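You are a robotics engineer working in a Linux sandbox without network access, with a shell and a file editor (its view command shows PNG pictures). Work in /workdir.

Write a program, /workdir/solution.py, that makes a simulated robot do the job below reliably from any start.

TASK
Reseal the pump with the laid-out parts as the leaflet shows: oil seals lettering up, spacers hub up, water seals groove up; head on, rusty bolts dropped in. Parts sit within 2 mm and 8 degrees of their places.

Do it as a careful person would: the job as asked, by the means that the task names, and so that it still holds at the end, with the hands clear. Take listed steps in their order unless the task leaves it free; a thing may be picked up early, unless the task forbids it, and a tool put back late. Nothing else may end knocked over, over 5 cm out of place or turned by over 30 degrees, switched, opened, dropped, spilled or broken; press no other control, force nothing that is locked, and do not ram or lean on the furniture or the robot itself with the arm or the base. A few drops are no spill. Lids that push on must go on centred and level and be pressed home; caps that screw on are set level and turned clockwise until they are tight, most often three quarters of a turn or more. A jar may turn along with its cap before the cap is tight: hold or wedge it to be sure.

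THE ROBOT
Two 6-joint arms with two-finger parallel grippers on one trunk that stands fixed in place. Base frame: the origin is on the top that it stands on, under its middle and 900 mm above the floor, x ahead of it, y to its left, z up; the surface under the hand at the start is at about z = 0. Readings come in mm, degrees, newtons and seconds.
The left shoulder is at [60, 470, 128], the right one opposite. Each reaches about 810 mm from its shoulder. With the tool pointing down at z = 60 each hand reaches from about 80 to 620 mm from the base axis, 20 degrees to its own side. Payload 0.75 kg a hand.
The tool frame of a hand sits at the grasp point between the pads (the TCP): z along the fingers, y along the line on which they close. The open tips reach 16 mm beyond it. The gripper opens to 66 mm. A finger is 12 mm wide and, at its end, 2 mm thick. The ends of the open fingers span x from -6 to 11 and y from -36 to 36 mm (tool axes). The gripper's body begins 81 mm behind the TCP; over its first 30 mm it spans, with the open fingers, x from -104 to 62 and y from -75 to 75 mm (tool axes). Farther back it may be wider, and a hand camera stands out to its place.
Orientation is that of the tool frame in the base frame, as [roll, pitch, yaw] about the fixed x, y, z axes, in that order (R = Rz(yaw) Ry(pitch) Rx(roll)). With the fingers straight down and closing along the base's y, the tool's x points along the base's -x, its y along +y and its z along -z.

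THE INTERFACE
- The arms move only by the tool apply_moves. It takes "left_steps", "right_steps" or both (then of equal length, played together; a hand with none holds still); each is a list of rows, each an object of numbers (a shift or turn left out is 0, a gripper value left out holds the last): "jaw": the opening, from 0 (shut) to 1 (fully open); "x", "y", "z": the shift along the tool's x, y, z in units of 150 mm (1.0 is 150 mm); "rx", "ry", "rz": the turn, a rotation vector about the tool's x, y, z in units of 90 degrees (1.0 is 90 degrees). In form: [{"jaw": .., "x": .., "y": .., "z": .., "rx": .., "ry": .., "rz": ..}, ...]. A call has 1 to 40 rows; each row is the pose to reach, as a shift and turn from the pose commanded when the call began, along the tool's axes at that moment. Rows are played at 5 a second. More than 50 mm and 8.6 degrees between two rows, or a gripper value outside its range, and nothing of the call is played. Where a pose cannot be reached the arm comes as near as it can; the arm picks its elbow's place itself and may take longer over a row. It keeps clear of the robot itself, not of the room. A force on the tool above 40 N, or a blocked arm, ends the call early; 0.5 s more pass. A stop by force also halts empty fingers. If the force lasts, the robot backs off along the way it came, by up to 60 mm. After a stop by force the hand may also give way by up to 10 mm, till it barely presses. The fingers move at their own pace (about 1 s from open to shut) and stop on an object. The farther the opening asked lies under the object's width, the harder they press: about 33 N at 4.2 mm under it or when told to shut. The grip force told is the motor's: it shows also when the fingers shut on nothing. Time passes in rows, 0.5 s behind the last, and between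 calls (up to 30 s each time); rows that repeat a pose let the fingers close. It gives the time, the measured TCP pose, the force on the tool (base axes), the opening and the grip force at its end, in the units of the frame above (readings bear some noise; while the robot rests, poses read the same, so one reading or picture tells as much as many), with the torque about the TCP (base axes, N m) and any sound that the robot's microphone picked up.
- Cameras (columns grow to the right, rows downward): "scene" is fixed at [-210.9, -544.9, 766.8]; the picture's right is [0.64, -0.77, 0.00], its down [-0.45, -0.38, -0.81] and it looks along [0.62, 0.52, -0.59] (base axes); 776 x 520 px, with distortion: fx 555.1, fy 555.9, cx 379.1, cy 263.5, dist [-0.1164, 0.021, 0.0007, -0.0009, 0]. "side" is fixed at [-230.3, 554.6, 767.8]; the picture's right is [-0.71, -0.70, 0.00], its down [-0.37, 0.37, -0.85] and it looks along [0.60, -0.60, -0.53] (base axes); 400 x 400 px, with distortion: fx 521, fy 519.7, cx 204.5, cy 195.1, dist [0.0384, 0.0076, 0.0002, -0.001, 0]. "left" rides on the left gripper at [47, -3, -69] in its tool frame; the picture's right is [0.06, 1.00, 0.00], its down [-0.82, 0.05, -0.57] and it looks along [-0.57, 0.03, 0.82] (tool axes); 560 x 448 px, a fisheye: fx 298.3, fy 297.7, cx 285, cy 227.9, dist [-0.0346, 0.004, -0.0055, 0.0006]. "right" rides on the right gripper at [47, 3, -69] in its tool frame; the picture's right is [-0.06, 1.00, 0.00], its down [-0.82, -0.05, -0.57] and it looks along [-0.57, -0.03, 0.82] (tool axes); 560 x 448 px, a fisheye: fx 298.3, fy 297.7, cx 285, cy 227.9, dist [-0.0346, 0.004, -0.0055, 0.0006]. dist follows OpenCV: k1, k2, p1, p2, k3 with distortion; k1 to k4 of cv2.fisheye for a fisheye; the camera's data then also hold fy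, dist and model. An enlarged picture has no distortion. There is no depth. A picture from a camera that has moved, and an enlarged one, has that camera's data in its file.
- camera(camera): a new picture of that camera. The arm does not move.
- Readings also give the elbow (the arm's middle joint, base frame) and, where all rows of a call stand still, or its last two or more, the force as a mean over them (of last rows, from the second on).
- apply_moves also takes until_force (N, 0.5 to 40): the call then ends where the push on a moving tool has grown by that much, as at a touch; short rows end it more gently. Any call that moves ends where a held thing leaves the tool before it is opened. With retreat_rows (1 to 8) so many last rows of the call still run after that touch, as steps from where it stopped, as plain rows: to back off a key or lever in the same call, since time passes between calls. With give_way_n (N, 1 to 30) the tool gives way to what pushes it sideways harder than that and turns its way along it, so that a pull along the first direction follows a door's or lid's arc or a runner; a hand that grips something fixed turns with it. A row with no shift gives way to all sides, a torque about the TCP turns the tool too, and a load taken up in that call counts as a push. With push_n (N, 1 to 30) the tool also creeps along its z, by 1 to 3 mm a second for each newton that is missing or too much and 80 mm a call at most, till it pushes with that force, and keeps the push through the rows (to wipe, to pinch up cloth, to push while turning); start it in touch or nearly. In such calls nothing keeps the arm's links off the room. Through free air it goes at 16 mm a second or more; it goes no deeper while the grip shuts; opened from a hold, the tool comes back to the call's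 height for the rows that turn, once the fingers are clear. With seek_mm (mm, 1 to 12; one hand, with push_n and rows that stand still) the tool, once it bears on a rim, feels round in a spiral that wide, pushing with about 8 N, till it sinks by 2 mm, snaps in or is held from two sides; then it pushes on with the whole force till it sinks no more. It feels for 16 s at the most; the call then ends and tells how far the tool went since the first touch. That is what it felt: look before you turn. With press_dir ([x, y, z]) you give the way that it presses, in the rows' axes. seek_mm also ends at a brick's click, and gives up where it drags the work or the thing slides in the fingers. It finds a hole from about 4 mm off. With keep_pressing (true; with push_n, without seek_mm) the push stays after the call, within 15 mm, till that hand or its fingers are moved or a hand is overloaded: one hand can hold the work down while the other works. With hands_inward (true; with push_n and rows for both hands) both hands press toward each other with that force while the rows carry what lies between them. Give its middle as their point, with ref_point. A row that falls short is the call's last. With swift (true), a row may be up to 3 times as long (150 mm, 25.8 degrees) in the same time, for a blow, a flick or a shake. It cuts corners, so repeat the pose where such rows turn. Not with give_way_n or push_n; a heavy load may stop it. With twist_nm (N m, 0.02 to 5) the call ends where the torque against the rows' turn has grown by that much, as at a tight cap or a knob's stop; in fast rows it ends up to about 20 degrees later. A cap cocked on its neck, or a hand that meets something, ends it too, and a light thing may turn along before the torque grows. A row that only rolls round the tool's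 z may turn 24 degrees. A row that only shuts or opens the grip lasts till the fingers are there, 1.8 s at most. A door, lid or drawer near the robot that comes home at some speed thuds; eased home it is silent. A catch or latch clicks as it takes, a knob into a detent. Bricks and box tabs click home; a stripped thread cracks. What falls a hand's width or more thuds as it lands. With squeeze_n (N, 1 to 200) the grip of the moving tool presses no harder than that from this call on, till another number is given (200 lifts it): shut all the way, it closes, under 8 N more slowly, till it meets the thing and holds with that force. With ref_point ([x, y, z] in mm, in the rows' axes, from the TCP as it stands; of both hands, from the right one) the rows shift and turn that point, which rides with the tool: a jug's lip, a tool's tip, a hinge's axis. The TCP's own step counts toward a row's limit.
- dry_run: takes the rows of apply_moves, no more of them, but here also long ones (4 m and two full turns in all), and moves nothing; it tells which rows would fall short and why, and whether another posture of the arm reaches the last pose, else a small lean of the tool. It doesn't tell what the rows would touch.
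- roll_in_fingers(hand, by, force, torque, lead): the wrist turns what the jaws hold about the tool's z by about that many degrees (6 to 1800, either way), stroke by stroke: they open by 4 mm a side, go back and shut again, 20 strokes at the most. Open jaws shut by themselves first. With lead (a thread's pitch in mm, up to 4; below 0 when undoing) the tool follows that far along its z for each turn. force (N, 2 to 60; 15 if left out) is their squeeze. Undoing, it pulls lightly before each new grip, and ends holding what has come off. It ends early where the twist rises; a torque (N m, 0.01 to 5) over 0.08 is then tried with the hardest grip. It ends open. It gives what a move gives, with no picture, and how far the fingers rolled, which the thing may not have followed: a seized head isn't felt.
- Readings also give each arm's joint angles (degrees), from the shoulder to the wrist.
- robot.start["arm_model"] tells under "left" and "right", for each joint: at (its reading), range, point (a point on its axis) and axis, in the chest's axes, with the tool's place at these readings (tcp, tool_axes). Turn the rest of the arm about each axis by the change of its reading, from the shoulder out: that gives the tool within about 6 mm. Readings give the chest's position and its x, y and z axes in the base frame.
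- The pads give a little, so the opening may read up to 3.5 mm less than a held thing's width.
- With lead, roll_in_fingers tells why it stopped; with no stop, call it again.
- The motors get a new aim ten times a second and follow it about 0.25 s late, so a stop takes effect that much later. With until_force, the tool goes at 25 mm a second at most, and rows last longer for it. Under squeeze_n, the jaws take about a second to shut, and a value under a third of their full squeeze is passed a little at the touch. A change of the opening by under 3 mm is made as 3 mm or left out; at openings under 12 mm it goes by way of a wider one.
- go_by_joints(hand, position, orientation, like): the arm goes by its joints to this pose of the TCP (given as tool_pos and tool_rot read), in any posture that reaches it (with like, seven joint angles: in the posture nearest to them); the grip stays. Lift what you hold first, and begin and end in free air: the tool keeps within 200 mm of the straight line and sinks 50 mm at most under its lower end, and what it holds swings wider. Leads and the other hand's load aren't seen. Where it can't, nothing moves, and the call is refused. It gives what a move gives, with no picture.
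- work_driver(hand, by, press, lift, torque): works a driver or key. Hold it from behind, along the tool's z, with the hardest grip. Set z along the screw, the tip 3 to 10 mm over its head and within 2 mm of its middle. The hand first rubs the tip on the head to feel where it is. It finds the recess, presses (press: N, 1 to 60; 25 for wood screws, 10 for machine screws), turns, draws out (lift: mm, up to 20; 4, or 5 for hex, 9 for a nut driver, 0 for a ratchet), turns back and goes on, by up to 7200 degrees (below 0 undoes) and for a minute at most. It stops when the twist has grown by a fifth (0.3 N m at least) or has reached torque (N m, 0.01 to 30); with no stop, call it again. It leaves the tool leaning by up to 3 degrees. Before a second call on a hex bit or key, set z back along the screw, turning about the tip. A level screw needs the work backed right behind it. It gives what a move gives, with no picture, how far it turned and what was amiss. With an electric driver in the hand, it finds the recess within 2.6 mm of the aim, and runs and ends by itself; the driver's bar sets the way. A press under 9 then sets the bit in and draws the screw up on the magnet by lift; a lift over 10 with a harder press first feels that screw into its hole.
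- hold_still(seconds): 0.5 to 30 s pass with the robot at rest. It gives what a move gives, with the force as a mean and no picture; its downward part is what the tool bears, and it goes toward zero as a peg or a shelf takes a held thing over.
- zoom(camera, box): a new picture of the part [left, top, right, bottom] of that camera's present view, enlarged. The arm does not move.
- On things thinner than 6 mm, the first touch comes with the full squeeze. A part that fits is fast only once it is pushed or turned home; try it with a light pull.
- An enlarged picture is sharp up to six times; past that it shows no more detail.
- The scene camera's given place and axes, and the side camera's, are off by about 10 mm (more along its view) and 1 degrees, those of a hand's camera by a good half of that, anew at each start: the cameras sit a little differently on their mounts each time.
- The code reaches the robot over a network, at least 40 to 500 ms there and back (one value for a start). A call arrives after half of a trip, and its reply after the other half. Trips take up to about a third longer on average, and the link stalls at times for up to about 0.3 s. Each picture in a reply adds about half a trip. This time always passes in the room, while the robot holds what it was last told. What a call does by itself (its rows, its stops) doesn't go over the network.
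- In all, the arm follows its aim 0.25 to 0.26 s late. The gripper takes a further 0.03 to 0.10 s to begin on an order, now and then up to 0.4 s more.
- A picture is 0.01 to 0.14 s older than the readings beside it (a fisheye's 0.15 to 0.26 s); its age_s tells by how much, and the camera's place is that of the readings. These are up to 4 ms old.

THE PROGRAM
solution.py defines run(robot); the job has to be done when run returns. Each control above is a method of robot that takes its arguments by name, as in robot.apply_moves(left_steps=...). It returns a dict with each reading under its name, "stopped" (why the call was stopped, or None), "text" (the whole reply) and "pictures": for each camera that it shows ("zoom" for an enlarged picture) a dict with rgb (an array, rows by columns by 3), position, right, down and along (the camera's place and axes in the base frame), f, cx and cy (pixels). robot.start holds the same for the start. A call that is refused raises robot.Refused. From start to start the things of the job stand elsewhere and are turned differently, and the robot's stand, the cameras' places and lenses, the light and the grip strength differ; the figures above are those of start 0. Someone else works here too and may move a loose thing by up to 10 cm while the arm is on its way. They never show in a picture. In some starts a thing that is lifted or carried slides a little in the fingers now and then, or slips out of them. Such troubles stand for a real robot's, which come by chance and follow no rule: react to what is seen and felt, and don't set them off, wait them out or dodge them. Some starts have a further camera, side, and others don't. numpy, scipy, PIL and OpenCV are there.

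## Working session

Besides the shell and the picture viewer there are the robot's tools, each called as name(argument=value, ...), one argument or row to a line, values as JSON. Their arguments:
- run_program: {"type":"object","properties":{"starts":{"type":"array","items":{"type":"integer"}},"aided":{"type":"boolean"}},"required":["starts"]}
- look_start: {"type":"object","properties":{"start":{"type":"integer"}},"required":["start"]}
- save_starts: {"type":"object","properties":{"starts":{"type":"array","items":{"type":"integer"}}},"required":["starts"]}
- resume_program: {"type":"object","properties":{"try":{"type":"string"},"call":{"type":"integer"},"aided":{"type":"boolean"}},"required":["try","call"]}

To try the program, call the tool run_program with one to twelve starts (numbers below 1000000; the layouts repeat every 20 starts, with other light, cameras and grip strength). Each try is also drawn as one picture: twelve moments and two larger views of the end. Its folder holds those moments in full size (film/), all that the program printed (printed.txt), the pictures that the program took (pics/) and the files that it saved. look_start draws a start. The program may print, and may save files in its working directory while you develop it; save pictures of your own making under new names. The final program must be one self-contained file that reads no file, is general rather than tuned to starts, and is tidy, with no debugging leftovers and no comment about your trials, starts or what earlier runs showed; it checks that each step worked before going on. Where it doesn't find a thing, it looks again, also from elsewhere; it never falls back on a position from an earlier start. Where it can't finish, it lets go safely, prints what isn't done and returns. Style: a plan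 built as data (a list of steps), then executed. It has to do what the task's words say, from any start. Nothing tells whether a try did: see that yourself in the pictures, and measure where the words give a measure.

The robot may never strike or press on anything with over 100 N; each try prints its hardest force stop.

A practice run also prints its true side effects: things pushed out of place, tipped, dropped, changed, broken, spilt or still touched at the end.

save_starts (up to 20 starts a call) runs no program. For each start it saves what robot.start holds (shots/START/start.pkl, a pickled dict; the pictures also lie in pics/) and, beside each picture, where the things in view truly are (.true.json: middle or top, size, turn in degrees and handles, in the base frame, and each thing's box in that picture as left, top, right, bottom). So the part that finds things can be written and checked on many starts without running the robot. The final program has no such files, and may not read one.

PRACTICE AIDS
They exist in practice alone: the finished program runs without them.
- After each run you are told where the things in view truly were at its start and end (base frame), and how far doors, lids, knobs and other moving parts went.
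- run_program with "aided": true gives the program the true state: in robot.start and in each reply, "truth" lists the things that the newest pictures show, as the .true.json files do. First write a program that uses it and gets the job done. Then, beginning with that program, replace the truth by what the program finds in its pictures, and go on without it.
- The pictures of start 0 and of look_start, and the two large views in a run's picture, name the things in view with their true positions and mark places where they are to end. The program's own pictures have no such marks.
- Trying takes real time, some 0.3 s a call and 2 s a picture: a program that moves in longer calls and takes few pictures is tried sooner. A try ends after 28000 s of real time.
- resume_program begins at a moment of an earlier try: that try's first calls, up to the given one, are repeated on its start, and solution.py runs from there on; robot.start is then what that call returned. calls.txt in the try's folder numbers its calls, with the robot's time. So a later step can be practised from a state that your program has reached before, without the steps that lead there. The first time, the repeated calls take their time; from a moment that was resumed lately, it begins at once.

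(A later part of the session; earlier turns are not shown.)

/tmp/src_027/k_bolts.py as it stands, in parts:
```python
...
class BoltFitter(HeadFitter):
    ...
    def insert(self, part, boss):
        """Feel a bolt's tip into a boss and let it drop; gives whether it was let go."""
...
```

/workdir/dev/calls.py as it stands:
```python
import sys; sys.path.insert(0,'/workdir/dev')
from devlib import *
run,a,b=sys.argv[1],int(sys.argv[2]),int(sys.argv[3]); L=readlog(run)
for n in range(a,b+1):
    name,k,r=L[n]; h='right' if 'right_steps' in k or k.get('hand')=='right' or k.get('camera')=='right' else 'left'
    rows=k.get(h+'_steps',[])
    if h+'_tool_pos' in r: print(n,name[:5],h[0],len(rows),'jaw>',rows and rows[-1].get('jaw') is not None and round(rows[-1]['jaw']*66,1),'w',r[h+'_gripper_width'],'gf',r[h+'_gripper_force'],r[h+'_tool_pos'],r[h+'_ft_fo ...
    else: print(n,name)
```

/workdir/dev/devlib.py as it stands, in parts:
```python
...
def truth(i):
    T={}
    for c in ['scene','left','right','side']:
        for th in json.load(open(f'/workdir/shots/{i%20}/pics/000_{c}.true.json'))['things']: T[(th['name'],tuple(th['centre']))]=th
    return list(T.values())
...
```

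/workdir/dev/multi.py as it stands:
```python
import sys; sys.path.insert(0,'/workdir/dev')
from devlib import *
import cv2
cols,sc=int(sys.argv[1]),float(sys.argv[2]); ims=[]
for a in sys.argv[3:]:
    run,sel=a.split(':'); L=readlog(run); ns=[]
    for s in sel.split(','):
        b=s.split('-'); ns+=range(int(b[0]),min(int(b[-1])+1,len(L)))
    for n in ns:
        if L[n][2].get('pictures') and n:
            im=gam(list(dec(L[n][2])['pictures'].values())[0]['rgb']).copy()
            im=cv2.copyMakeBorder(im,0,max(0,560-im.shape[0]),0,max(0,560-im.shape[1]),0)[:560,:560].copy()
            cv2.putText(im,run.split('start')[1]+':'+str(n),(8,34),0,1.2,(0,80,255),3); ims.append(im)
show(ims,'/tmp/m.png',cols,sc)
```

```bash
cd /workdir; cat dev/src/b_edges.py dev/src/d_map.py; cat /tmp/dry.py dev/fake.py dev/sub.py
```

```text
# ---------------------------------------------------------------- fitting outlines to pictures

class Outline:
    """Points of a thing's edges, with tangents, outward directions and expected contrast.

    contrast is 1 where the inside is darker, -1 where it is lighter, 0 where either may be.
    """

    def __init__(self, points, tangents, outward, visible=True, contrast=0, group=0):
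        count = len(points)
        self.points = np.asarray(points, float)
        self.tangents = np.broadcast_to(tangents, (count, 3))
        self.outward = np.broadcast_to(outward, (count, 3))
        self.visible = np.broadcast_to(visible, count).copy()
        self.contrast = np.broadcast_to(contrast, count)
        self.group = np.broadcast_to(group, count)

    @staticmethod
    def join(parts, pose=None):
        whole = Outline(*(np.concatenate([getattr(p, name) for p in parts]) for name in (
            "points", "tangents", "outward", "visible", "contrast", "group")))
        if pose is not None:
            whole.points = pose(whole.points)
            whole.tangents, whole.outward = whole.tangents @ pose.rot.T, whole.outward @ pose.rot.T
        return whole

    def in_picture(self, picture):
        """Pixels of the points and the outward normals there."""
        uv = picture.project(self.points)
        along = unit(picture.project(self.points + 0.1 * self.tangents) - uv)
        normal = along[:, ::-1] * [1, -1]
        out = picture.project(self.points + 0.1 * self.outward) - uv
        return uv, normal * np.where(np.sum(normal * out, 1) < 0, -1, 1)[:, None]


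def spokes(count):
    angle = np.arange(count) * 2 * math.pi / count
    return np.c_[np.cos(angle), np.sin(angle), np.zeros(count)]


def circle(centre, radius, count, hole=False, **options):
    """A level circle; for a hole, its outside is toward the centre."""
    out = spokes(count)
    return Outline(centre + radius * out, out[:, [1, 0, 2]] * [-1, 1, 0], -out if hole else out, **options)


def segment(a, b, outward, count, **options):
    a, b = np.asarray(a, float), np.asarray(b, float)
    return Outline(a + ((np.arange(count) + 0.5) / count)[:, None] * (b - a), unit(b - a), outward, **options)


def at_level(points, eye, z):
    """Where the lines of sight to these points cross a level."""
    return eye + (points - eye) * ((z - eye[2]) / (points[..., 2] - eye[2]))[..., None]


def edge_channels(picture):
    """Brightness on a scale that evens out shade, and yellowness."""
    if not hasattr(picture, "channels"):
        rgb = cv2.GaussianBlur(picture.rgb.astype(np.float32), (0, 0), 0.8)
        green, blue = rgb[..., 1], rgb[..., 2]
        picture.channels = np.dstack([rgb.mean(2), (green - blue) / (green + blue + 25)])
    return picture.channels


def edge_profiles(picture, outline, reach, yellow):
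    """How well an edge fits at each whole offset along each point's normal."""
    uv, normal = outline.in_picture(picture)
    offsets = np.arange(-reach - 3, reach + 4)
    tangent = normal[:, ::-1] * [1, -1]
    grid = uv[:, None] + offsets[:, None] * normal[:, None]
    values = np.mean([picture.sample(edge_channels(picture), grid + k * tangent[:, None])
                      for k in (-3, -1.5, 0, 1.5, 3)], 0)
    slope = values[:, 3:-1] - values[:, 1:-3] + 0.5 * (values[:, 4:] - values[:, :-4])
    level = ndimage.maximum_filter1d(values[..., 0], 15, axis=1)[:, 2:-2] + 12
    light = slope[..., 0] / level
    contrast = outline.contrast[:, None]
    strength = np.where(contrast == 0, np.abs(light), light * contrast)
    if yellow:
        strength = np.hypot(np.maximum(strength, 0), yellow * slope[..., 1])
    return uv, normal, strength, outline.visible & picture.shows(uv, 5)


def edge_points(picture, outline, reach, yellow, least):
    """The picture's edges nearest to an outline: pixels, normals and weights."""
    uv, normal, strength, usable = edge_profiles(picture, outline, reach, yellow)
    inner = strength[:, 1:-1]
    peak = (inner >= strength[:, :-2]) & (inner > strength[:, 2:]) & (inner > least)
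    offsets = np.arange(-reach, reach + 1)
    merit = peak * np.sqrt(np.abs(inner)) * np.exp(-0.5 * (offsets / (0.7 * reach)) ** 2)
    rows, best = np.arange(len(uv)), merit.argmax(1)
    a, b, c = (strength[rows, best + k] for k in range(3))
    offset = offsets[best] + np.clip(0.5 * (a - c) / np.minimum(a - 2 * b + c, -1e-9), -0.5, 0.5)
    weight = usable * peak[rows, best] * np.minimum(1, np.abs(b) / (3 * least))
    return uv + offset[:, None] * normal, normal, weight, usable


class Fit:
    """The pose near a rough one that lays an outline on the pictures' edges, and the share found there.

    spread tells how far three shifts and three turns, along the given axes, may be off.
    """

    def __init__(self, pictures, outline, rough, spread, axes=np.eye(3), reaches=(14, 8, 5, 3), yellow=0.0,
                 least=0.05):
        def placed(values):
            return Pose(rough.p + axes @ values[:3], turn(axes @ values[3:]) @ rough.rot)

        def misses(values):
            move = placed(values) @ placed(origin).inv()
            uv = np.concatenate([p.project(move(o.points)) for p, o in zip(pictures, outlines)])
            return np.sum((uv - target) * normal, 1)

        x, spread = np.zeros(6), np.array(spread, float)
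        for reach in reaches:
            origin = x
            outlines = [outline(placed(x), p) for p in pictures]
            found = [edge_points(p, o, reach, yellow, least) for p, o in zip(pictures, outlines)]
            target, normal, weight, usable = (np.concatenate(v) for v in zip(*found))
            base = misses(x)
            slopes = np.array([(misses(x + 0.01 * d) - base) * 100 for d in np.eye(6)]).T
            for scale in np.geomspace(reach / 2, max(0.6, reach / 6), 6):
                miss = base + slopes @ (x - origin)
                w = weight / (1 + (miss / scale) ** 2) ** 2 / 4
                information = slopes.T @ (w[:, None] * slopes) + np.diag(spread ** -2)
                x = x - np.linalg.solve(information, slopes.T @ (w * miss) + x / spread ** 2)
        self.pose = placed(x)
        self.hit, self.usable = weight * (np.abs(base + slopes @ (x - origin)) < 2), usable
        self.group = np.concatenate([o.group for o in outlines])
        self.deviation = np.sqrt(np.diag(np.linalg.inv(information)))
        self.share = self.hit.sum() / max(usable.sum(), 10)

    def share_of(self, group):
        mine = self.group == group
        return self.hit[mine].sum() / max(self.usable[mine].sum(), 3)

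    def evidence(self, group):
        """Points of a group that were found, less those that should show and don't."""
        mine = self.group == group
        return 2 * self.hit[mine].sum() - self.usable[mine].sum()


def gradients(picture, step):
    """Shade-free brightness and yellowness gradients of the picture shrunk by a whole factor."""
    cache = picture.__dict__.setdefault("gradients", {})
    if step not in cache:
        small = cv2.GaussianBlur(edge_channels(picture), (0, 0), 0.6 * step)[::step, ::step].copy()
        small[..., 0] = np.log(small[..., 0] + 12)
        cache[step] = [cv2.Sobel(small, cv2.CV_32F, 1 - k, k) / 4 for k in (0, 1)]
    return cache[step]


def shift_scores(picture, outline, reach, step, yellow=0.0, cap=0.15):
    """How well an outline fits when shifted over a square of pixels; also the shifts."""
    uv, normal = outline.in_picture(picture)
    count = math.ceil(reach / step)
    border = 2 * count + 1
    gx, gy = (np.pad(g, ((border, border), (border, border), (0, 0))) for g in gradients(picture, step))
    total = np.zeros((2 * count + 1, 2 * count + 1), np.float32)
    used = np.flatnonzero(outline.visible & picture.shows(uv, -reach))
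    for k in used:
        u, v = np.round(uv[k] / step).astype(int) + border
        window = np.s_[v - count:v + count + 1, u - count:u + count + 1]
        (nx, ny), contrast = normal[k], outline.contrast[k]
        across = nx * gx[window] + ny * gy[window]
        along = np.abs(nx * gy[window] - ny * gx[window])
        value = (across[..., 0] * contrast if contrast else np.abs(across[..., 0])) - along[..., 0]
        if yellow:
            value = value + yellow * (np.abs(across[..., 1]) - along[..., 1])
        total += np.clip(value / cap, -0.5, 1)
    return total / max(len(used), 10), np.arange(-count, count + 1) * step


def best_match(picture, outline, roughs, reach, step, **options):
    """Of some rough poses, each shifted level by up to reach mm, the one that suits best; also its score."""
    matches = []
    for rough in roughs:
        scale = picture.focal[0] / norm(rough.p - picture.camera.p)
        scores, shifts = shift_scores(picture, outline(rough, picture), reach * scale, step, **options)
        row, column = np.unravel_index(scores.argmax(), scores.shape)
        moved = picture.on_level(picture.project(rough.p) + [shifts[column], shifts[row]], rough.p[2])
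        matches.append((Pose(moved, rough.rot), float(scores.max())))
    return max(matches, key=lambda match: match[1])
# ---------------------------------------------------------------- the map of the bench

def peaks(score, least, apart):
    """Indices of the local maxima of a score, the best first."""
    tops = np.argwhere((score == ndimage.maximum_filter(score, 5)) & (score > least))
    kept = []
    for top in tops[np.argsort(-score[tuple(tops.T)])][:400]:
        if all(norm(top - other) > apart for other in kept):
            kept.append(top)
    return kept


def shifted_image(image, offset):
    """The image's values at each pixel plus an offset (row, column)."""
    move = np.float32([[1, 0, -offset[1]], [0, 1, -offset[0]]])
    return cv2.warpAffine(image, move, image.shape[::-1], borderMode=cv2.BORDER_REPLICATE)


def round_about(image, radius, rank):
    """Of 16 values on a circle round each pixel, the one of this rank."""
    values = np.array([shifted_image(image, radius * spoke) for spoke in spokes(16)])
    return np.partition(values, rank, axis=0)[rank]


def box_kernel(half_length, half_width, yaw, reach):
    x, y = np.mgrid[-reach:reach + 1, -reach:reach + 1]
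    along, across = (np.dstack([x, y]) @ rot_z(yaw)[:2, :2]).transpose(2, 0, 1)
    return np.float32(np.clip(half_length + 0.5 - np.abs(along), 0, 1) * np.clip(half_width + 0.5 - np.abs(across), 0, 1))


class Map:
    """The bench top from above, a pixel a millimetre, as the median of hand-camera pictures."""

    LOW, HIGH = vec(70, -400), vec(680, 480)

    def __init__(self, pictures, z=3.0, low=LOW, high=HIGH):
        self.low = np.floor(low)
        x, y = np.mgrid[self.low[0]:high[0], self.low[1]:high[1]]
        grid = np.dstack([x, y, np.full_like(x, z)])
        layers = np.full((len(pictures),) + x.shape + (3,), np.inf, np.float16)
        self.views = np.zeros(x.shape, int)
        for layer, picture in zip(layers, pictures):
            uv, sight = picture.project(grid), grid - picture.camera.p
            seen = (picture.shows(uv) & (unit(sight)[..., 2] < -0.6)
                    & (picture.sample(picture.arm.open_view, uv) > 0))
            if seen.sum() > 500:
                values = np.log(picture.sample(picture.rgb, uv)[seen] + 8.0)
                layer[seen] = values - np.median(values, 0)
                self.views += seen
        layers.sort(0)
        middle = [np.take_along_axis(layers, k[None, ..., None], 0)[0].astype(np.float32)
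                  for k in (np.maximum(self.views - 1, 0) // 2, self.views // 2)]
        self.colour = np.nan_to_num(np.mean(middle, 0), posinf=0)
        self.dark = -self.colour.mean(2)
        self.yellow = cv2.GaussianBlur(self.colour[..., 1] - self.colour[..., 2], (0, 0), 1)

    def place(self, index):
        return np.r_[self.low + index, 0]

    def rings(self, image, wall, outside, least):
        score = round_about(image, wall, 3) - round_about(image, outside, 9)
        return [(self.place(i), score[tuple(i)]) for i in peaks(score, least, 14)]

    def seals(self):
        """Places and scores of what may be seals, the likeliest first."""
        return self.rings(cv2.GaussianBlur(self.dark, (0, 0), 0.8), 8.2, 13.5, 0.3)

    def spacers(self):
        return self.rings(self.yellow, 10.0, 17.0, 0.08)

    def bolts(self):
        """Middles, scores and headings of short, dark, rusty bars."""
        dark = cv2.GaussianBlur(self.dark, (0, 0), 1.0)
        rust = cv2.GaussianBlur(self.colour[..., 0] - self.colour[..., 2], (0, 0), 1.0)
        best, way = np.zeros_like(dark), np.zeros_like(dark)
        for yaw in range(0, 180, 6):
            along, across = rot_z(yaw).T[:2]
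            ridge = dark - np.maximum(shifted_image(dark, 8 * across), shifted_image(dark, -8 * across))
            line = np.sort([shifted_image(ridge, s * along) for s in np.linspace(-16, 16, 9)], 0)[:6].mean(0)
            beyond = np.maximum(*(np.minimum(shifted_image(ridge, 25 * s), shifted_image(ridge, 31 * s))
                                  for s in (along, -along)))
            red = np.mean([shifted_image(rust, s * along) for s in np.linspace(-16, 16, 9)], 0)
            score = (line - 0.7 * np.maximum(beyond, 0)) * np.clip(red / 0.12, 0, 1)
            way[score > best] = yaw
            best = np.maximum(best, score)
        return [(self.place(i), best[tuple(i)], self.thick_end(i, way[tuple(i)])) for i in peaks(best, 0.25, 18)]

    def thick_end(self, index, yaw):
        """Of a heading and its opposite, the one toward which a bar ends thicker."""
        def thickness(way):
            flanks = [index + rot_z(way)[:2, :2] @ spot for spot in product(range(12, 22), (-5, -4, 4, 5))]
            return ndimage.map_coordinates(self.dark, np.transpose(flanks), order=1).sum()

        return max(yaw, yaw + 180, key=thickness)

    def rectangle(self, image, length, width, yaws):
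        """Middle, heading and score of the rectangle that stands out most from what is round it."""
        small, best = cv2.resize(image, None, fx=0.5, fy=0.5, interpolation=cv2.INTER_AREA), (None, 0, 0)
        reach = int(math.hypot(length, width) / 4) + 8
        for yaw in yaws:
            inner, outer = (box_kernel(length / 4 + k, width / 4 + k, yaw, reach) for k in (0, 5))
            score = cv2.filter2D(small, -1, inner / inner.sum() - (outer - inner) / (outer - inner).sum(),
                                 borderType=cv2.BORDER_CONSTANT)
            top = np.unravel_index(score.argmax(), score.shape)
            if score[top] > best[2]:
                best = (self.place(2 * np.array(top) + 0.5), yaw, float(score[top]))
        return best

    def head(self):
        return self.rectangle(np.clip(self.yellow, 0, 0.3) / 0.3, 58, 132, range(-90, 90, 3))

    def pump(self):
        return self.rectangle(np.clip(self.dark - 0.25, 0, 0.4) / 0.4, 130, 190, range(-30, 31, 3))

    def taken(self):
        """Where something other than the bare top shows; stains have no sharp edges."""
        smooth, window = cv2.GaussianBlur(self.colour, (0, 0), 1.0), np.ones((5, 5))
        edges = (cv2.dilate(smooth, window) - cv2.erode(smooth, window)).max(2) > 0.3
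        edges &= ndimage.minimum_filter(self.views, 9) > 0
        odd = (np.ptp(smooth, axis=2) > 0.25) | (self.dark > 0.8) | (self.dark < -0.38)
        solid = ndimage.binary_propagation(edges, mask=edges | odd) | (self.views == 0)
        solid = ndimage.binary_fill_holes(ndimage.binary_closing(solid, iterations=2, border_value=1))
        return ndimage.binary_opening(ndimage.binary_erosion(solid, border_value=1), border_value=1)
import sys; sys.path.insert(0,'/workdir/dev')
from devlib import *
from fake import Echo
S=load(); from sol import *
S.peek=lambda *a:None
for i in range(0,20,2):
    w=pickle.load(open('/tmp/w_%d.pkl'%i,'rb'))
    for p in w.parts: p.upturned=False
    for a in w.arms: a.command=a.kin.forward(a.q)
    r=Echo(S,w); r.held=20
    for a in w.arms: a.robot=r
    w.left.other,w.right.other=w.right,w.left
    S.note=lambda *a: print('[%d]'%r.n,*map(fmt,a))
    print([round((w.best_grasp(p,w.arms,[-45]) or (99,))[0]) for p in w.parts if p.kind[-4:] in('seal','acer')])
    part=min([p for p in w.parts if p.kind=='oil seal'],key=lambda p:(w.best_grasp(p,w.arms,[-45]) or (99,))[0])
    g=w.best_grasp(part,w.arms,[-45]); arm=g[1]; pose=grasp_pose(part,*g[2:]); w.go(arm,pose.shifted(20*UP),0); part.hold=pose.inv()@part.pose
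    t=time.time(); w.turn_over(part,arm); print(i,arm.hand,'%.1f s'%(time.time()-t))
import sys; sys.path.insert(0,'/workdir/dev')
from devlib import *
from scipy.spatial.transform import Rotation
class Echo:
    """ideal arms with an optional floor for the left fingertips"""
    Refused=KeyError
    def __init__(s,S,w): s.S,s.w,s.n,s.floor=S,w,0,None; s.cmd={a.hand:a.command for a in w.arms}; s.r=dict(w.left.reading)
    def out(s,h):
        S=s.S; a=s.w.left if h=='left' else s.w.right; q=a.kin.inverse(s.cmd[h],a.q); q=q-a.droop(q)[0]; p=a.kin.forward(q)
        if s.floor is not None: p=p.shifted(max(0,s.floor-a.true_pose(q)(S.TIP)[2])*S.UP)
        s.n+=1; s.r=dict(s.r,stopped=None,text='')
        s.r[h+'_tool_pos']=p.p; s.r[h+'_tool_rot']=Rotation.from_matrix(p.rot).as_euler('xyz',degrees=True); s.r[h+'_joint angles']=np.insert(q,2,0).tolist(); return s.r
    def apply_moves(s,**k):
        h='left' if 'left_steps' in k else 'right'; w=k[h+'_steps'][-1]; S=s.S
        s.cmd[h]=s.cmd[h]@S.Pose(150*np.array([w[a] for a in 'xyz']),S.turn(90*np.array([w['r'+a] for a in 'xyz'])))
        if 'jaw' in w: s.r[h+'_gripper_width']=max(w['jaw']*66,getattr(s,'held',0))
        return s.out(h)
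    def go_by_joints(s,hand,position,orientation,like):
        s.cmd[hand]=s.S.Pose(position,Rotation.from_euler('xyz',orientation,degrees=True).as_matrix()); return s.out(hand)
def resume(S,run,tag):
    w=pickle.load(open(f'/workdir/runs/{run}/ck_{tag}.pkl','rb')); r=Echo(S,w)
    for a in w.arms: a.robot=r
    w.left.other,w.right.other=w.right,w.left
    S.note=lambda *a: print('[%d]'%r.n,*map(fmt,a)); return w,r
def sub(f,a,b):
    f='/workdir/dev/src/'+f.replace('.py','')+'.py'; s=open(f).read(); assert s.count(a)==1,(s.count(a),a); open(f,'w').write(s.replace(a,b))
def redef(f,name,text):
    """replace a def (function or method) by new text"""
    import re
    f='/workdir/dev/src/'+f.replace('.py','')+'.py'; L=open(f).read().split('\n')
    i=[k for k,l in enumerate(L) if re.match(r'\s*def %s\('%name,l)]; assert len(i)==1,(name,i); i=i[0]
    ind=len(L[i])-len(L[i].lstrip()); j=i+1
    while j<len(L) and (not L[j].strip() or len(L[j])-len(L[j].lstrip())>ind): j+=1
    while not L[j-1].strip(): j-=1
    open(f,'w').write('\n'.join(L[:i]+(text.strip('\n').split('\n') if text.strip() else [])+L[j+(not text.strip()):]))
```

```bash
cd /workdir; grep -n -E "relocate|down|LOST" runs/033_start51/out.txt | head -40; ls runs/033_start51 | head -20
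```

```text
13:[67] relocate oil seal [288.43  90.48   0.2 ] [-0.78 -0.05  0.48] 0.11 1.00
14:[72] down [ 0.69 -0.66  0.14] left -100 -5 0
24:[93] relocate oil seal [ 448.42 -220.4     0.57] [-4.5  -3.64  0.09] 0.01 0.01
25:[93] LOST the oil seal is not where it lay
30:[144] relocate oil seal [ 389.76 -219.81   -0.02] [ 1.11 -0.89 -0.34] 0.15 0.98
31:[147] down [ 0.31 -1.39  0.82] right -50 0 0
33:[152] put down [176.09 -50.11   1.01] [ 1.9  2.1 -1.8]
34:[157] relocate oil seal [175.51 -52.95  -1.26] [-0.59 -2.83 -2.28] 0.31 0.99
35:[162] down [ 0.19 -0.66  0.36] left -160 0 0
49:[191] relocate oil seal [ 355.37 -273.24   -0.11] [ 1.25 -1.34  0.07] 0.18 0.98
50:[196] down [1.28 0.96 0.57] right -60 0 0
52:[201] put down [175.4  -47.55   1.01] [ 2.6  -0.46 -2.37]
53:[206] relocate oil seal [175.69 -50.25  -1.2 ] [ 0.29 -2.7  -2.22] 0.33 0.99
54:[209] down [0.33 0.38 0.3 ] left -160 0 0
63:[226] relocate scuffed spacer [432.97 -22.39   2.4 ] [0.97 1.61 1.38] 0.11 0.83
64:[229] down [-0.18 -0.31  1.12] right 20 -15 0
66:[234] put down [261.07 -12.71   1.01] [ 0.91  0.64 -3.43]
67:[239] relocate scuffed spacer [260.93 -14.12   0.31] [-0.14 -1.41 -0.7 ] 0.57 0.89
68:[243] down [ 0.49  0.64 -0.05] left -150 0 0
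77:[261] relocate clean spacer [468.99  78.87   2.05] [-0.01 -0.13  1.03] 0.02 0.85
78:[264] down [-0.36  0.32  0.58] left -20 -10 0
87:[281] relocate clean spacer [448.35  24.45   1.58] [ 0.35 -0.55  0.57] 0.38 0.85
88:[287] down [-0.95  1.63 -0.23] left -50 -10 0
98:[305] relocate water seal [383.31  76.76   1.33] [-0.19  1.19  0.32] 0.02 0.97
99:[310] down [-0.01 -0.44 -0.6 ] left 10 0 0
111:[349] relocate water seal [352.45 -22.84   2.02] [-0.12  0.33 -0.15] 0.93 0.92
112:[353] down [-0.26  0.31  0.24] left -30 -10 0
122:[384] relocate water seal [ 305.18 -178.31    0.85] [ 1.05 -0.31 -0.38] 0.32 1.00
123:[388] down [0.93 0.   0.34] right -40 0 0
125:[393] put down [174.96 -49.86   1.01] [ 3.04  1.85 -1.6 ]
126:[398] relocate water seal [175.24 -53.06  -1.15] [ 0.28 -3.2  -2.17] 0.56 1.00
127:[405] down [ 0.53 -0.66 -0.34] left -160 0 0
146:[440] set down 6.22 [ 56.05  54.53  53.73 -37.24  18.68  27.88] [-11.70 -19.60 1.10] 25.40 1059.10
147:[441] set down 6.28 [ 55.97  54.81  53.95 -39.43  16.94  30.45] [0.10 -1.10 -0.80] 25.40 1061.20
155:[460] set down 1.73 [ 83.96  46.94  55.6  -16.07 101.44 157.08] [0.80 -6.70 2.10] 25.00 1117.20
175:[495] relocate bolt [227.47   8.17   4.97] [ 2.23 -1.69 -1.03] 86.79 0.85
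176:[504] down [ 0.73 -0.45  0.05] left 290.57 0 0
177:[508] put down [199.13  -4.97   6.  ] [ 0.19 -3.66  1.23]
178:[513] relocate bolt [200.15  -4.46   5.86] [ 1.02  0.51 -0.14] 87.48 0.69
179:[516] down [-0.14  0.01 -0.9 ] left 29.00 -35 0
cal.pkl
calls.txt
ck_b.pkl
ck_h.pkl
ck_w.pkl
film
film.png
log.pkl
out.txt
pics
printed.txt
solution.py
src.py
```

```bash
cd /workdir; sed -n 20,36p runs/033_start51/out.txt | cut -c1-300; python dev/calls.py 033_start51 140 153 | cut -c1-220; python dev/multi.py 3 1 033_start51:142,144,150 2>&1 | tail -3
```

```text
[83] seat [ 0.09 -0.19  1.81] [1.10 -2.70 7.10]
[87] RESULT oil seal 0 [ 0.1  -0.64  1.26] tilt 5.54 -100 0.97
[87] === STEP oil seal on plunger 2 t 228 real 406 cpu 30
[89] pushed in 1 [-1.36 -0.32 -0.89] [-0.60 0.00 14.80]
[93] relocate oil seal [ 448.42 -220.4     0.57] [-4.5  -3.64  0.09] 0.01 0.01
[93] LOST the oil seal is not where it lay
[134] spacers []
[137] inspect oil seal [ 388.   -219.      0.75] [ 388.65 -218.92    0.32] 0.13 1.00
[137] stock [[oil seal [390.13 179.99  89.19]] [head [562.5    6.5   25.01]] [water seal [383.5   75.56   4.01]] [water seal [ 304.13 -178.      4.22]] [water seal [352.59 -23.15   5.17]] [oil seal [ 354.12 -271.91    2.82]] [oil seal [ 388.65 -218.93    3.32]] [clean spacer [448.    25.     4.01]] 
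[140] pushed in 1 [-0.72 -1.3  -0.8 ] [-10.00 7.70 4.20]
[144] relocate oil seal [ 389.76 -219.81   -0.02] [ 1.11 -0.89 -0.34] 0.15 0.98
[147] down [ 0.31 -1.39  0.82] right -50 0 0
[150] hold oil seal [ 3.99  0.37 16.41] [-0.19 -0.13 -0.68] 3.48 0.71 jaw 19.30
[152] put down [176.09 -50.11   1.01] [ 1.9  2.1 -1.8]
[157] relocate oil seal [175.51 -52.95  -1.26] [-0.59 -2.83 -2.28] 0.31 0.99
[162] down [ 0.19 -0.66  0.36] left -160 0 0
[165] hold oil seal [ 2.68  0.21 15.13] [-0.24 -0.29 -0.83] 3.56 0.71 jaw 19.30
140 apply l 14 jaw> False w 0.0 gf 25.6 [389.8, 205.5, 112.0] [-10.0, 7.7, 4.2]  []
141 apply l 3 jaw> False w 0.0 gf 26.1 [390.3, 205.1, 125.7] [0.2, 0.2, -7.3]  []
142 apply l 21 jaw> False w 0.0 gf 25.6 [270.8, 418.8, 240.3] [8.0, -2.3, 5.2]  []
143 apply r 16 jaw> 36.0 w 36.0 gf 0.1 [383.8, -211.0, 38.6] [2.5, 1.0, 5.2]  []
144 zoom
145 apply r 3 jaw> 29.0 w 29.0 gf 0.1 [394.2, -221.8, 26.9] [1.8, 2.0, 5.1]  []
146 apply r 6 jaw> False w 29.0 gf 0.0 [392.6, -224.7, 15.9] [-6.2, -4.3, 4.2]  []
147 apply r 2 jaw> False w 29.0 gf 0.0 [392.7, -224.7, 15.9] [-4.6, -3.7, 4.5]  []
148 apply r 2 jaw> 0.0 w 19.3 gf 9.6 [393.1, -224.5, 16.0] [-2.1, -1.5, 7.3]  []
149 apply r 7 jaw> False w 19.3 gf 9.4 [394.7, -224.7, 36.1] [0.0, -0.9, -8.0]  []
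150 zoom
151 apply r 12 jaw> False w 19.3 gf 9.8 [181.8, -50.6, 27.2] [0.3, 3.2, 4.0]  []
152 apply r 6 jaw> False w 19.3 gf 9.7 [181.9, -52.8, 17.1] [0.8, -1.1, 9.4]  []
153 apply r 2 jaw> 27.0 w 25.6 gf 0.0 [180.8, -55.3, 17.5] [-1.6, -5.0, 15.7]  []
```

```bash
cd /workdir; python dev/multi.py 2 1 033_start51:144,150 2>&1 | tail -3
```

```text
(no output)
```

View /tmp/m.png

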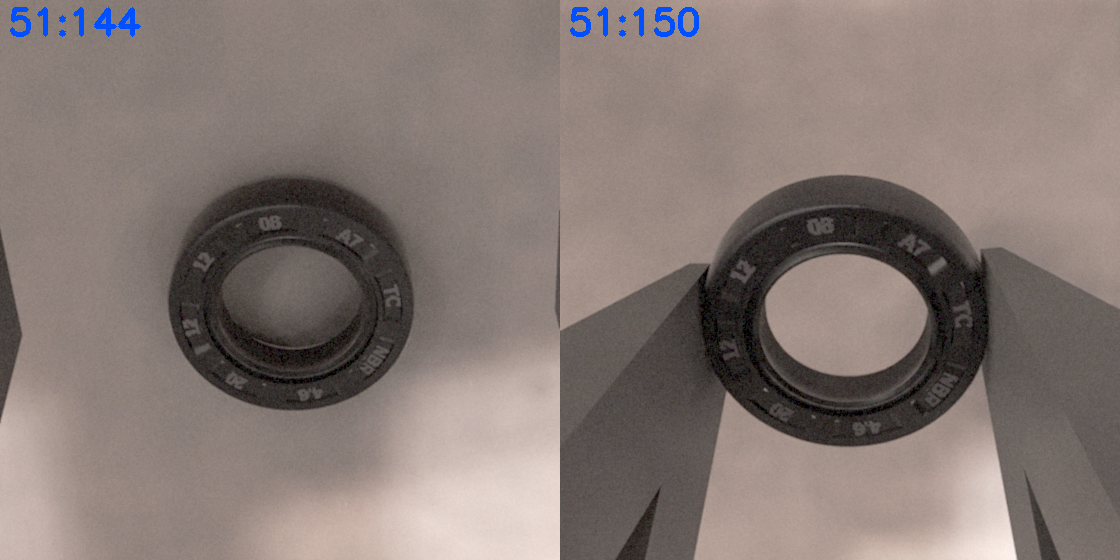

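```bash
cd /workdir; python dev/multi.py 4 0.6 033_start51:67,191,226,261,281,305,349,384 2>&1 | tail -3; grep -n -E "inspect" runs/033_start51/out.txt | cut -c1-200;  python - <<'E'
import sys; sys.path.insert(0,'dev')
from devlib import *
for t in truth(51): print(t['name'],t['centre'])
E
```

```text
5:[50] inspect oil seal [288.  93.   0.] [289.21  90.54  -0.27] 0.03 0.98
6:[52] inspect water seal [383.  77.   0.] [383.5   75.57   1.01] 0.12 0.97
7:[54] inspect water seal [351. -22.   0.] [352.57 -23.17   2.17] 0.60 0.92
8:[57] inspect water seal [ 304. -178.    0.] [ 304.13 -178.      1.22] 0.07 0.97
9:[59] inspect oil seal [ 453. -218.    0.] [ 452.92 -216.75    0.49] 0.14 0.98
10:[61] inspect oil seal [ 354. -273.    0.] [ 354.12 -271.91   -0.18] 0.13 1.00
27:[137] inspect oil seal [ 388.   -219.      0.75] [ 388.65 -218.92    0.32] 0.13 1.00
oil seal [288.0, 89.0, 2.0]
oil seal [453.0, -220.0, 2.0]
oil seal [354.0, -275.0, 2.0]
clean brass spacer [468.0, 77.0, 4.0]
clean brass spacer [447.0, 23.0, 4.0]
scuffed brass spacer [431.0, -26.0, 4.0]
water seal [351.0, -25.0, 4.0]
water seal [304.0, -181.0, 3.0]
water seal [382.0, 74.0, 3.0]
brass pump head [562.0, 4.0, 24.0]
rusty bolt [472.0, -80.0, 4.0]
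rusty bolt [370.0, 24.0, 4.0]
rusty bolt [284.0, 28.0, 4.0]
rusty bolt [220.0, 23.0, 4.0]
rusty bolt [225.0, -73.0, 4.0]
middle pump plunger [390.0, 210.0, 91.0]
```

View /tmp/m.png

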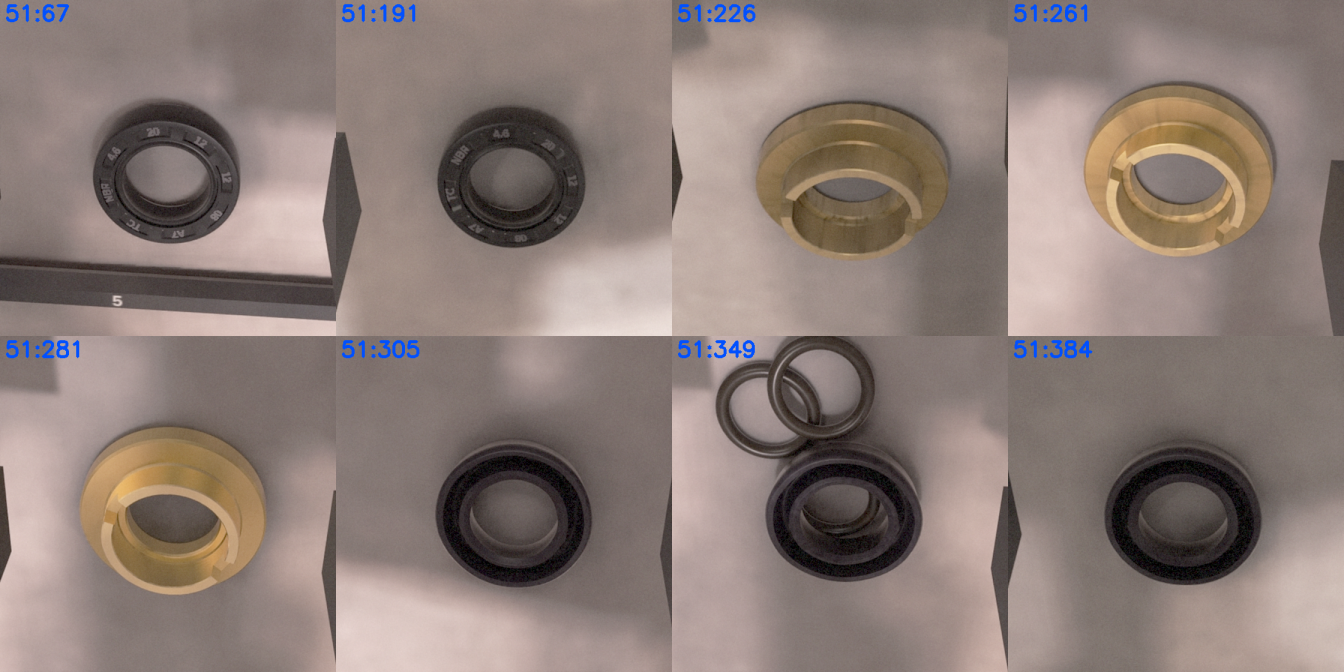

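```bash
cd /workdir; python dev/calls.py 033_start51 347 360 | cut -c1-220; python dev/multi.py 3 0.8 033_start51:54,349,356 2>&1 | tail -3; grep -l -i -E "o-ring|washer" runs/*/printed.txt | head; ls runs | grep -E "start(11|31|51)$"
```

```text
347 apply l 3 jaw> False w 0.0 gf 22.8 [389.0, 206.8, 125.3] [-0.1, -0.1, -7.5]  []
348 apply l 20 jaw> 37.0 w 37.1 gf 0.1 [339.5, -18.1, 38.9] [1.0, -4.1, 4.0]  []
349 zoom
350 apply l 3 jaw> 30.0 w 30.1 gf 0.1 [357.3, -25.9, 28.9] [-7.2, 12.9, 0.2]  []
351 apply l 4 jaw> False w 30.1 gf 0.0 [352.7, -25.8, 27.5] [-4.4, 7.1, 1.0]  []
352 apply l 4 jaw> False w 30.1 gf 0.2 [353.6, -26.7, 25.4] [4.0, -8.4, 1.6]  []
353 apply l 4 jaw> False w 30.1 gf 0.2 [352.7, -24.8, 17.3] [-1.5, 2.2, 3.1]  []
354 apply l 2 jaw> 19.7 w 18.4 gf 3.2 [352.4, -24.0, 15.1] [-2.6, 5.1, 3.9]  ['heard: thud']
355 apply l 5 jaw> False w 18.4 gf 3.4 [351.0, -23.8, 33.8] [0.8, -2.5, -7.6]  ['heard: thud']
356 zoom
357 apply l 19 jaw> False w 18.4 gf 2.7 [391.9, 192.7, 128.8] [1.5, -0.5, 4.4]  []
358 zoom
359 apply l 7 jaw> False w 18.4 gf 2.6 [391.8, 208.6, 116.9] [0.8, -0.4, 4.2]  []
360 apply l 4 jaw> False w 18.4 gf 3.0 [389.8, 209.5, 115.7] [1.8, -1.2, 2.6]  []
021_start11
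025_start11
029_start31
031_start51
033_start51
034_start11
```

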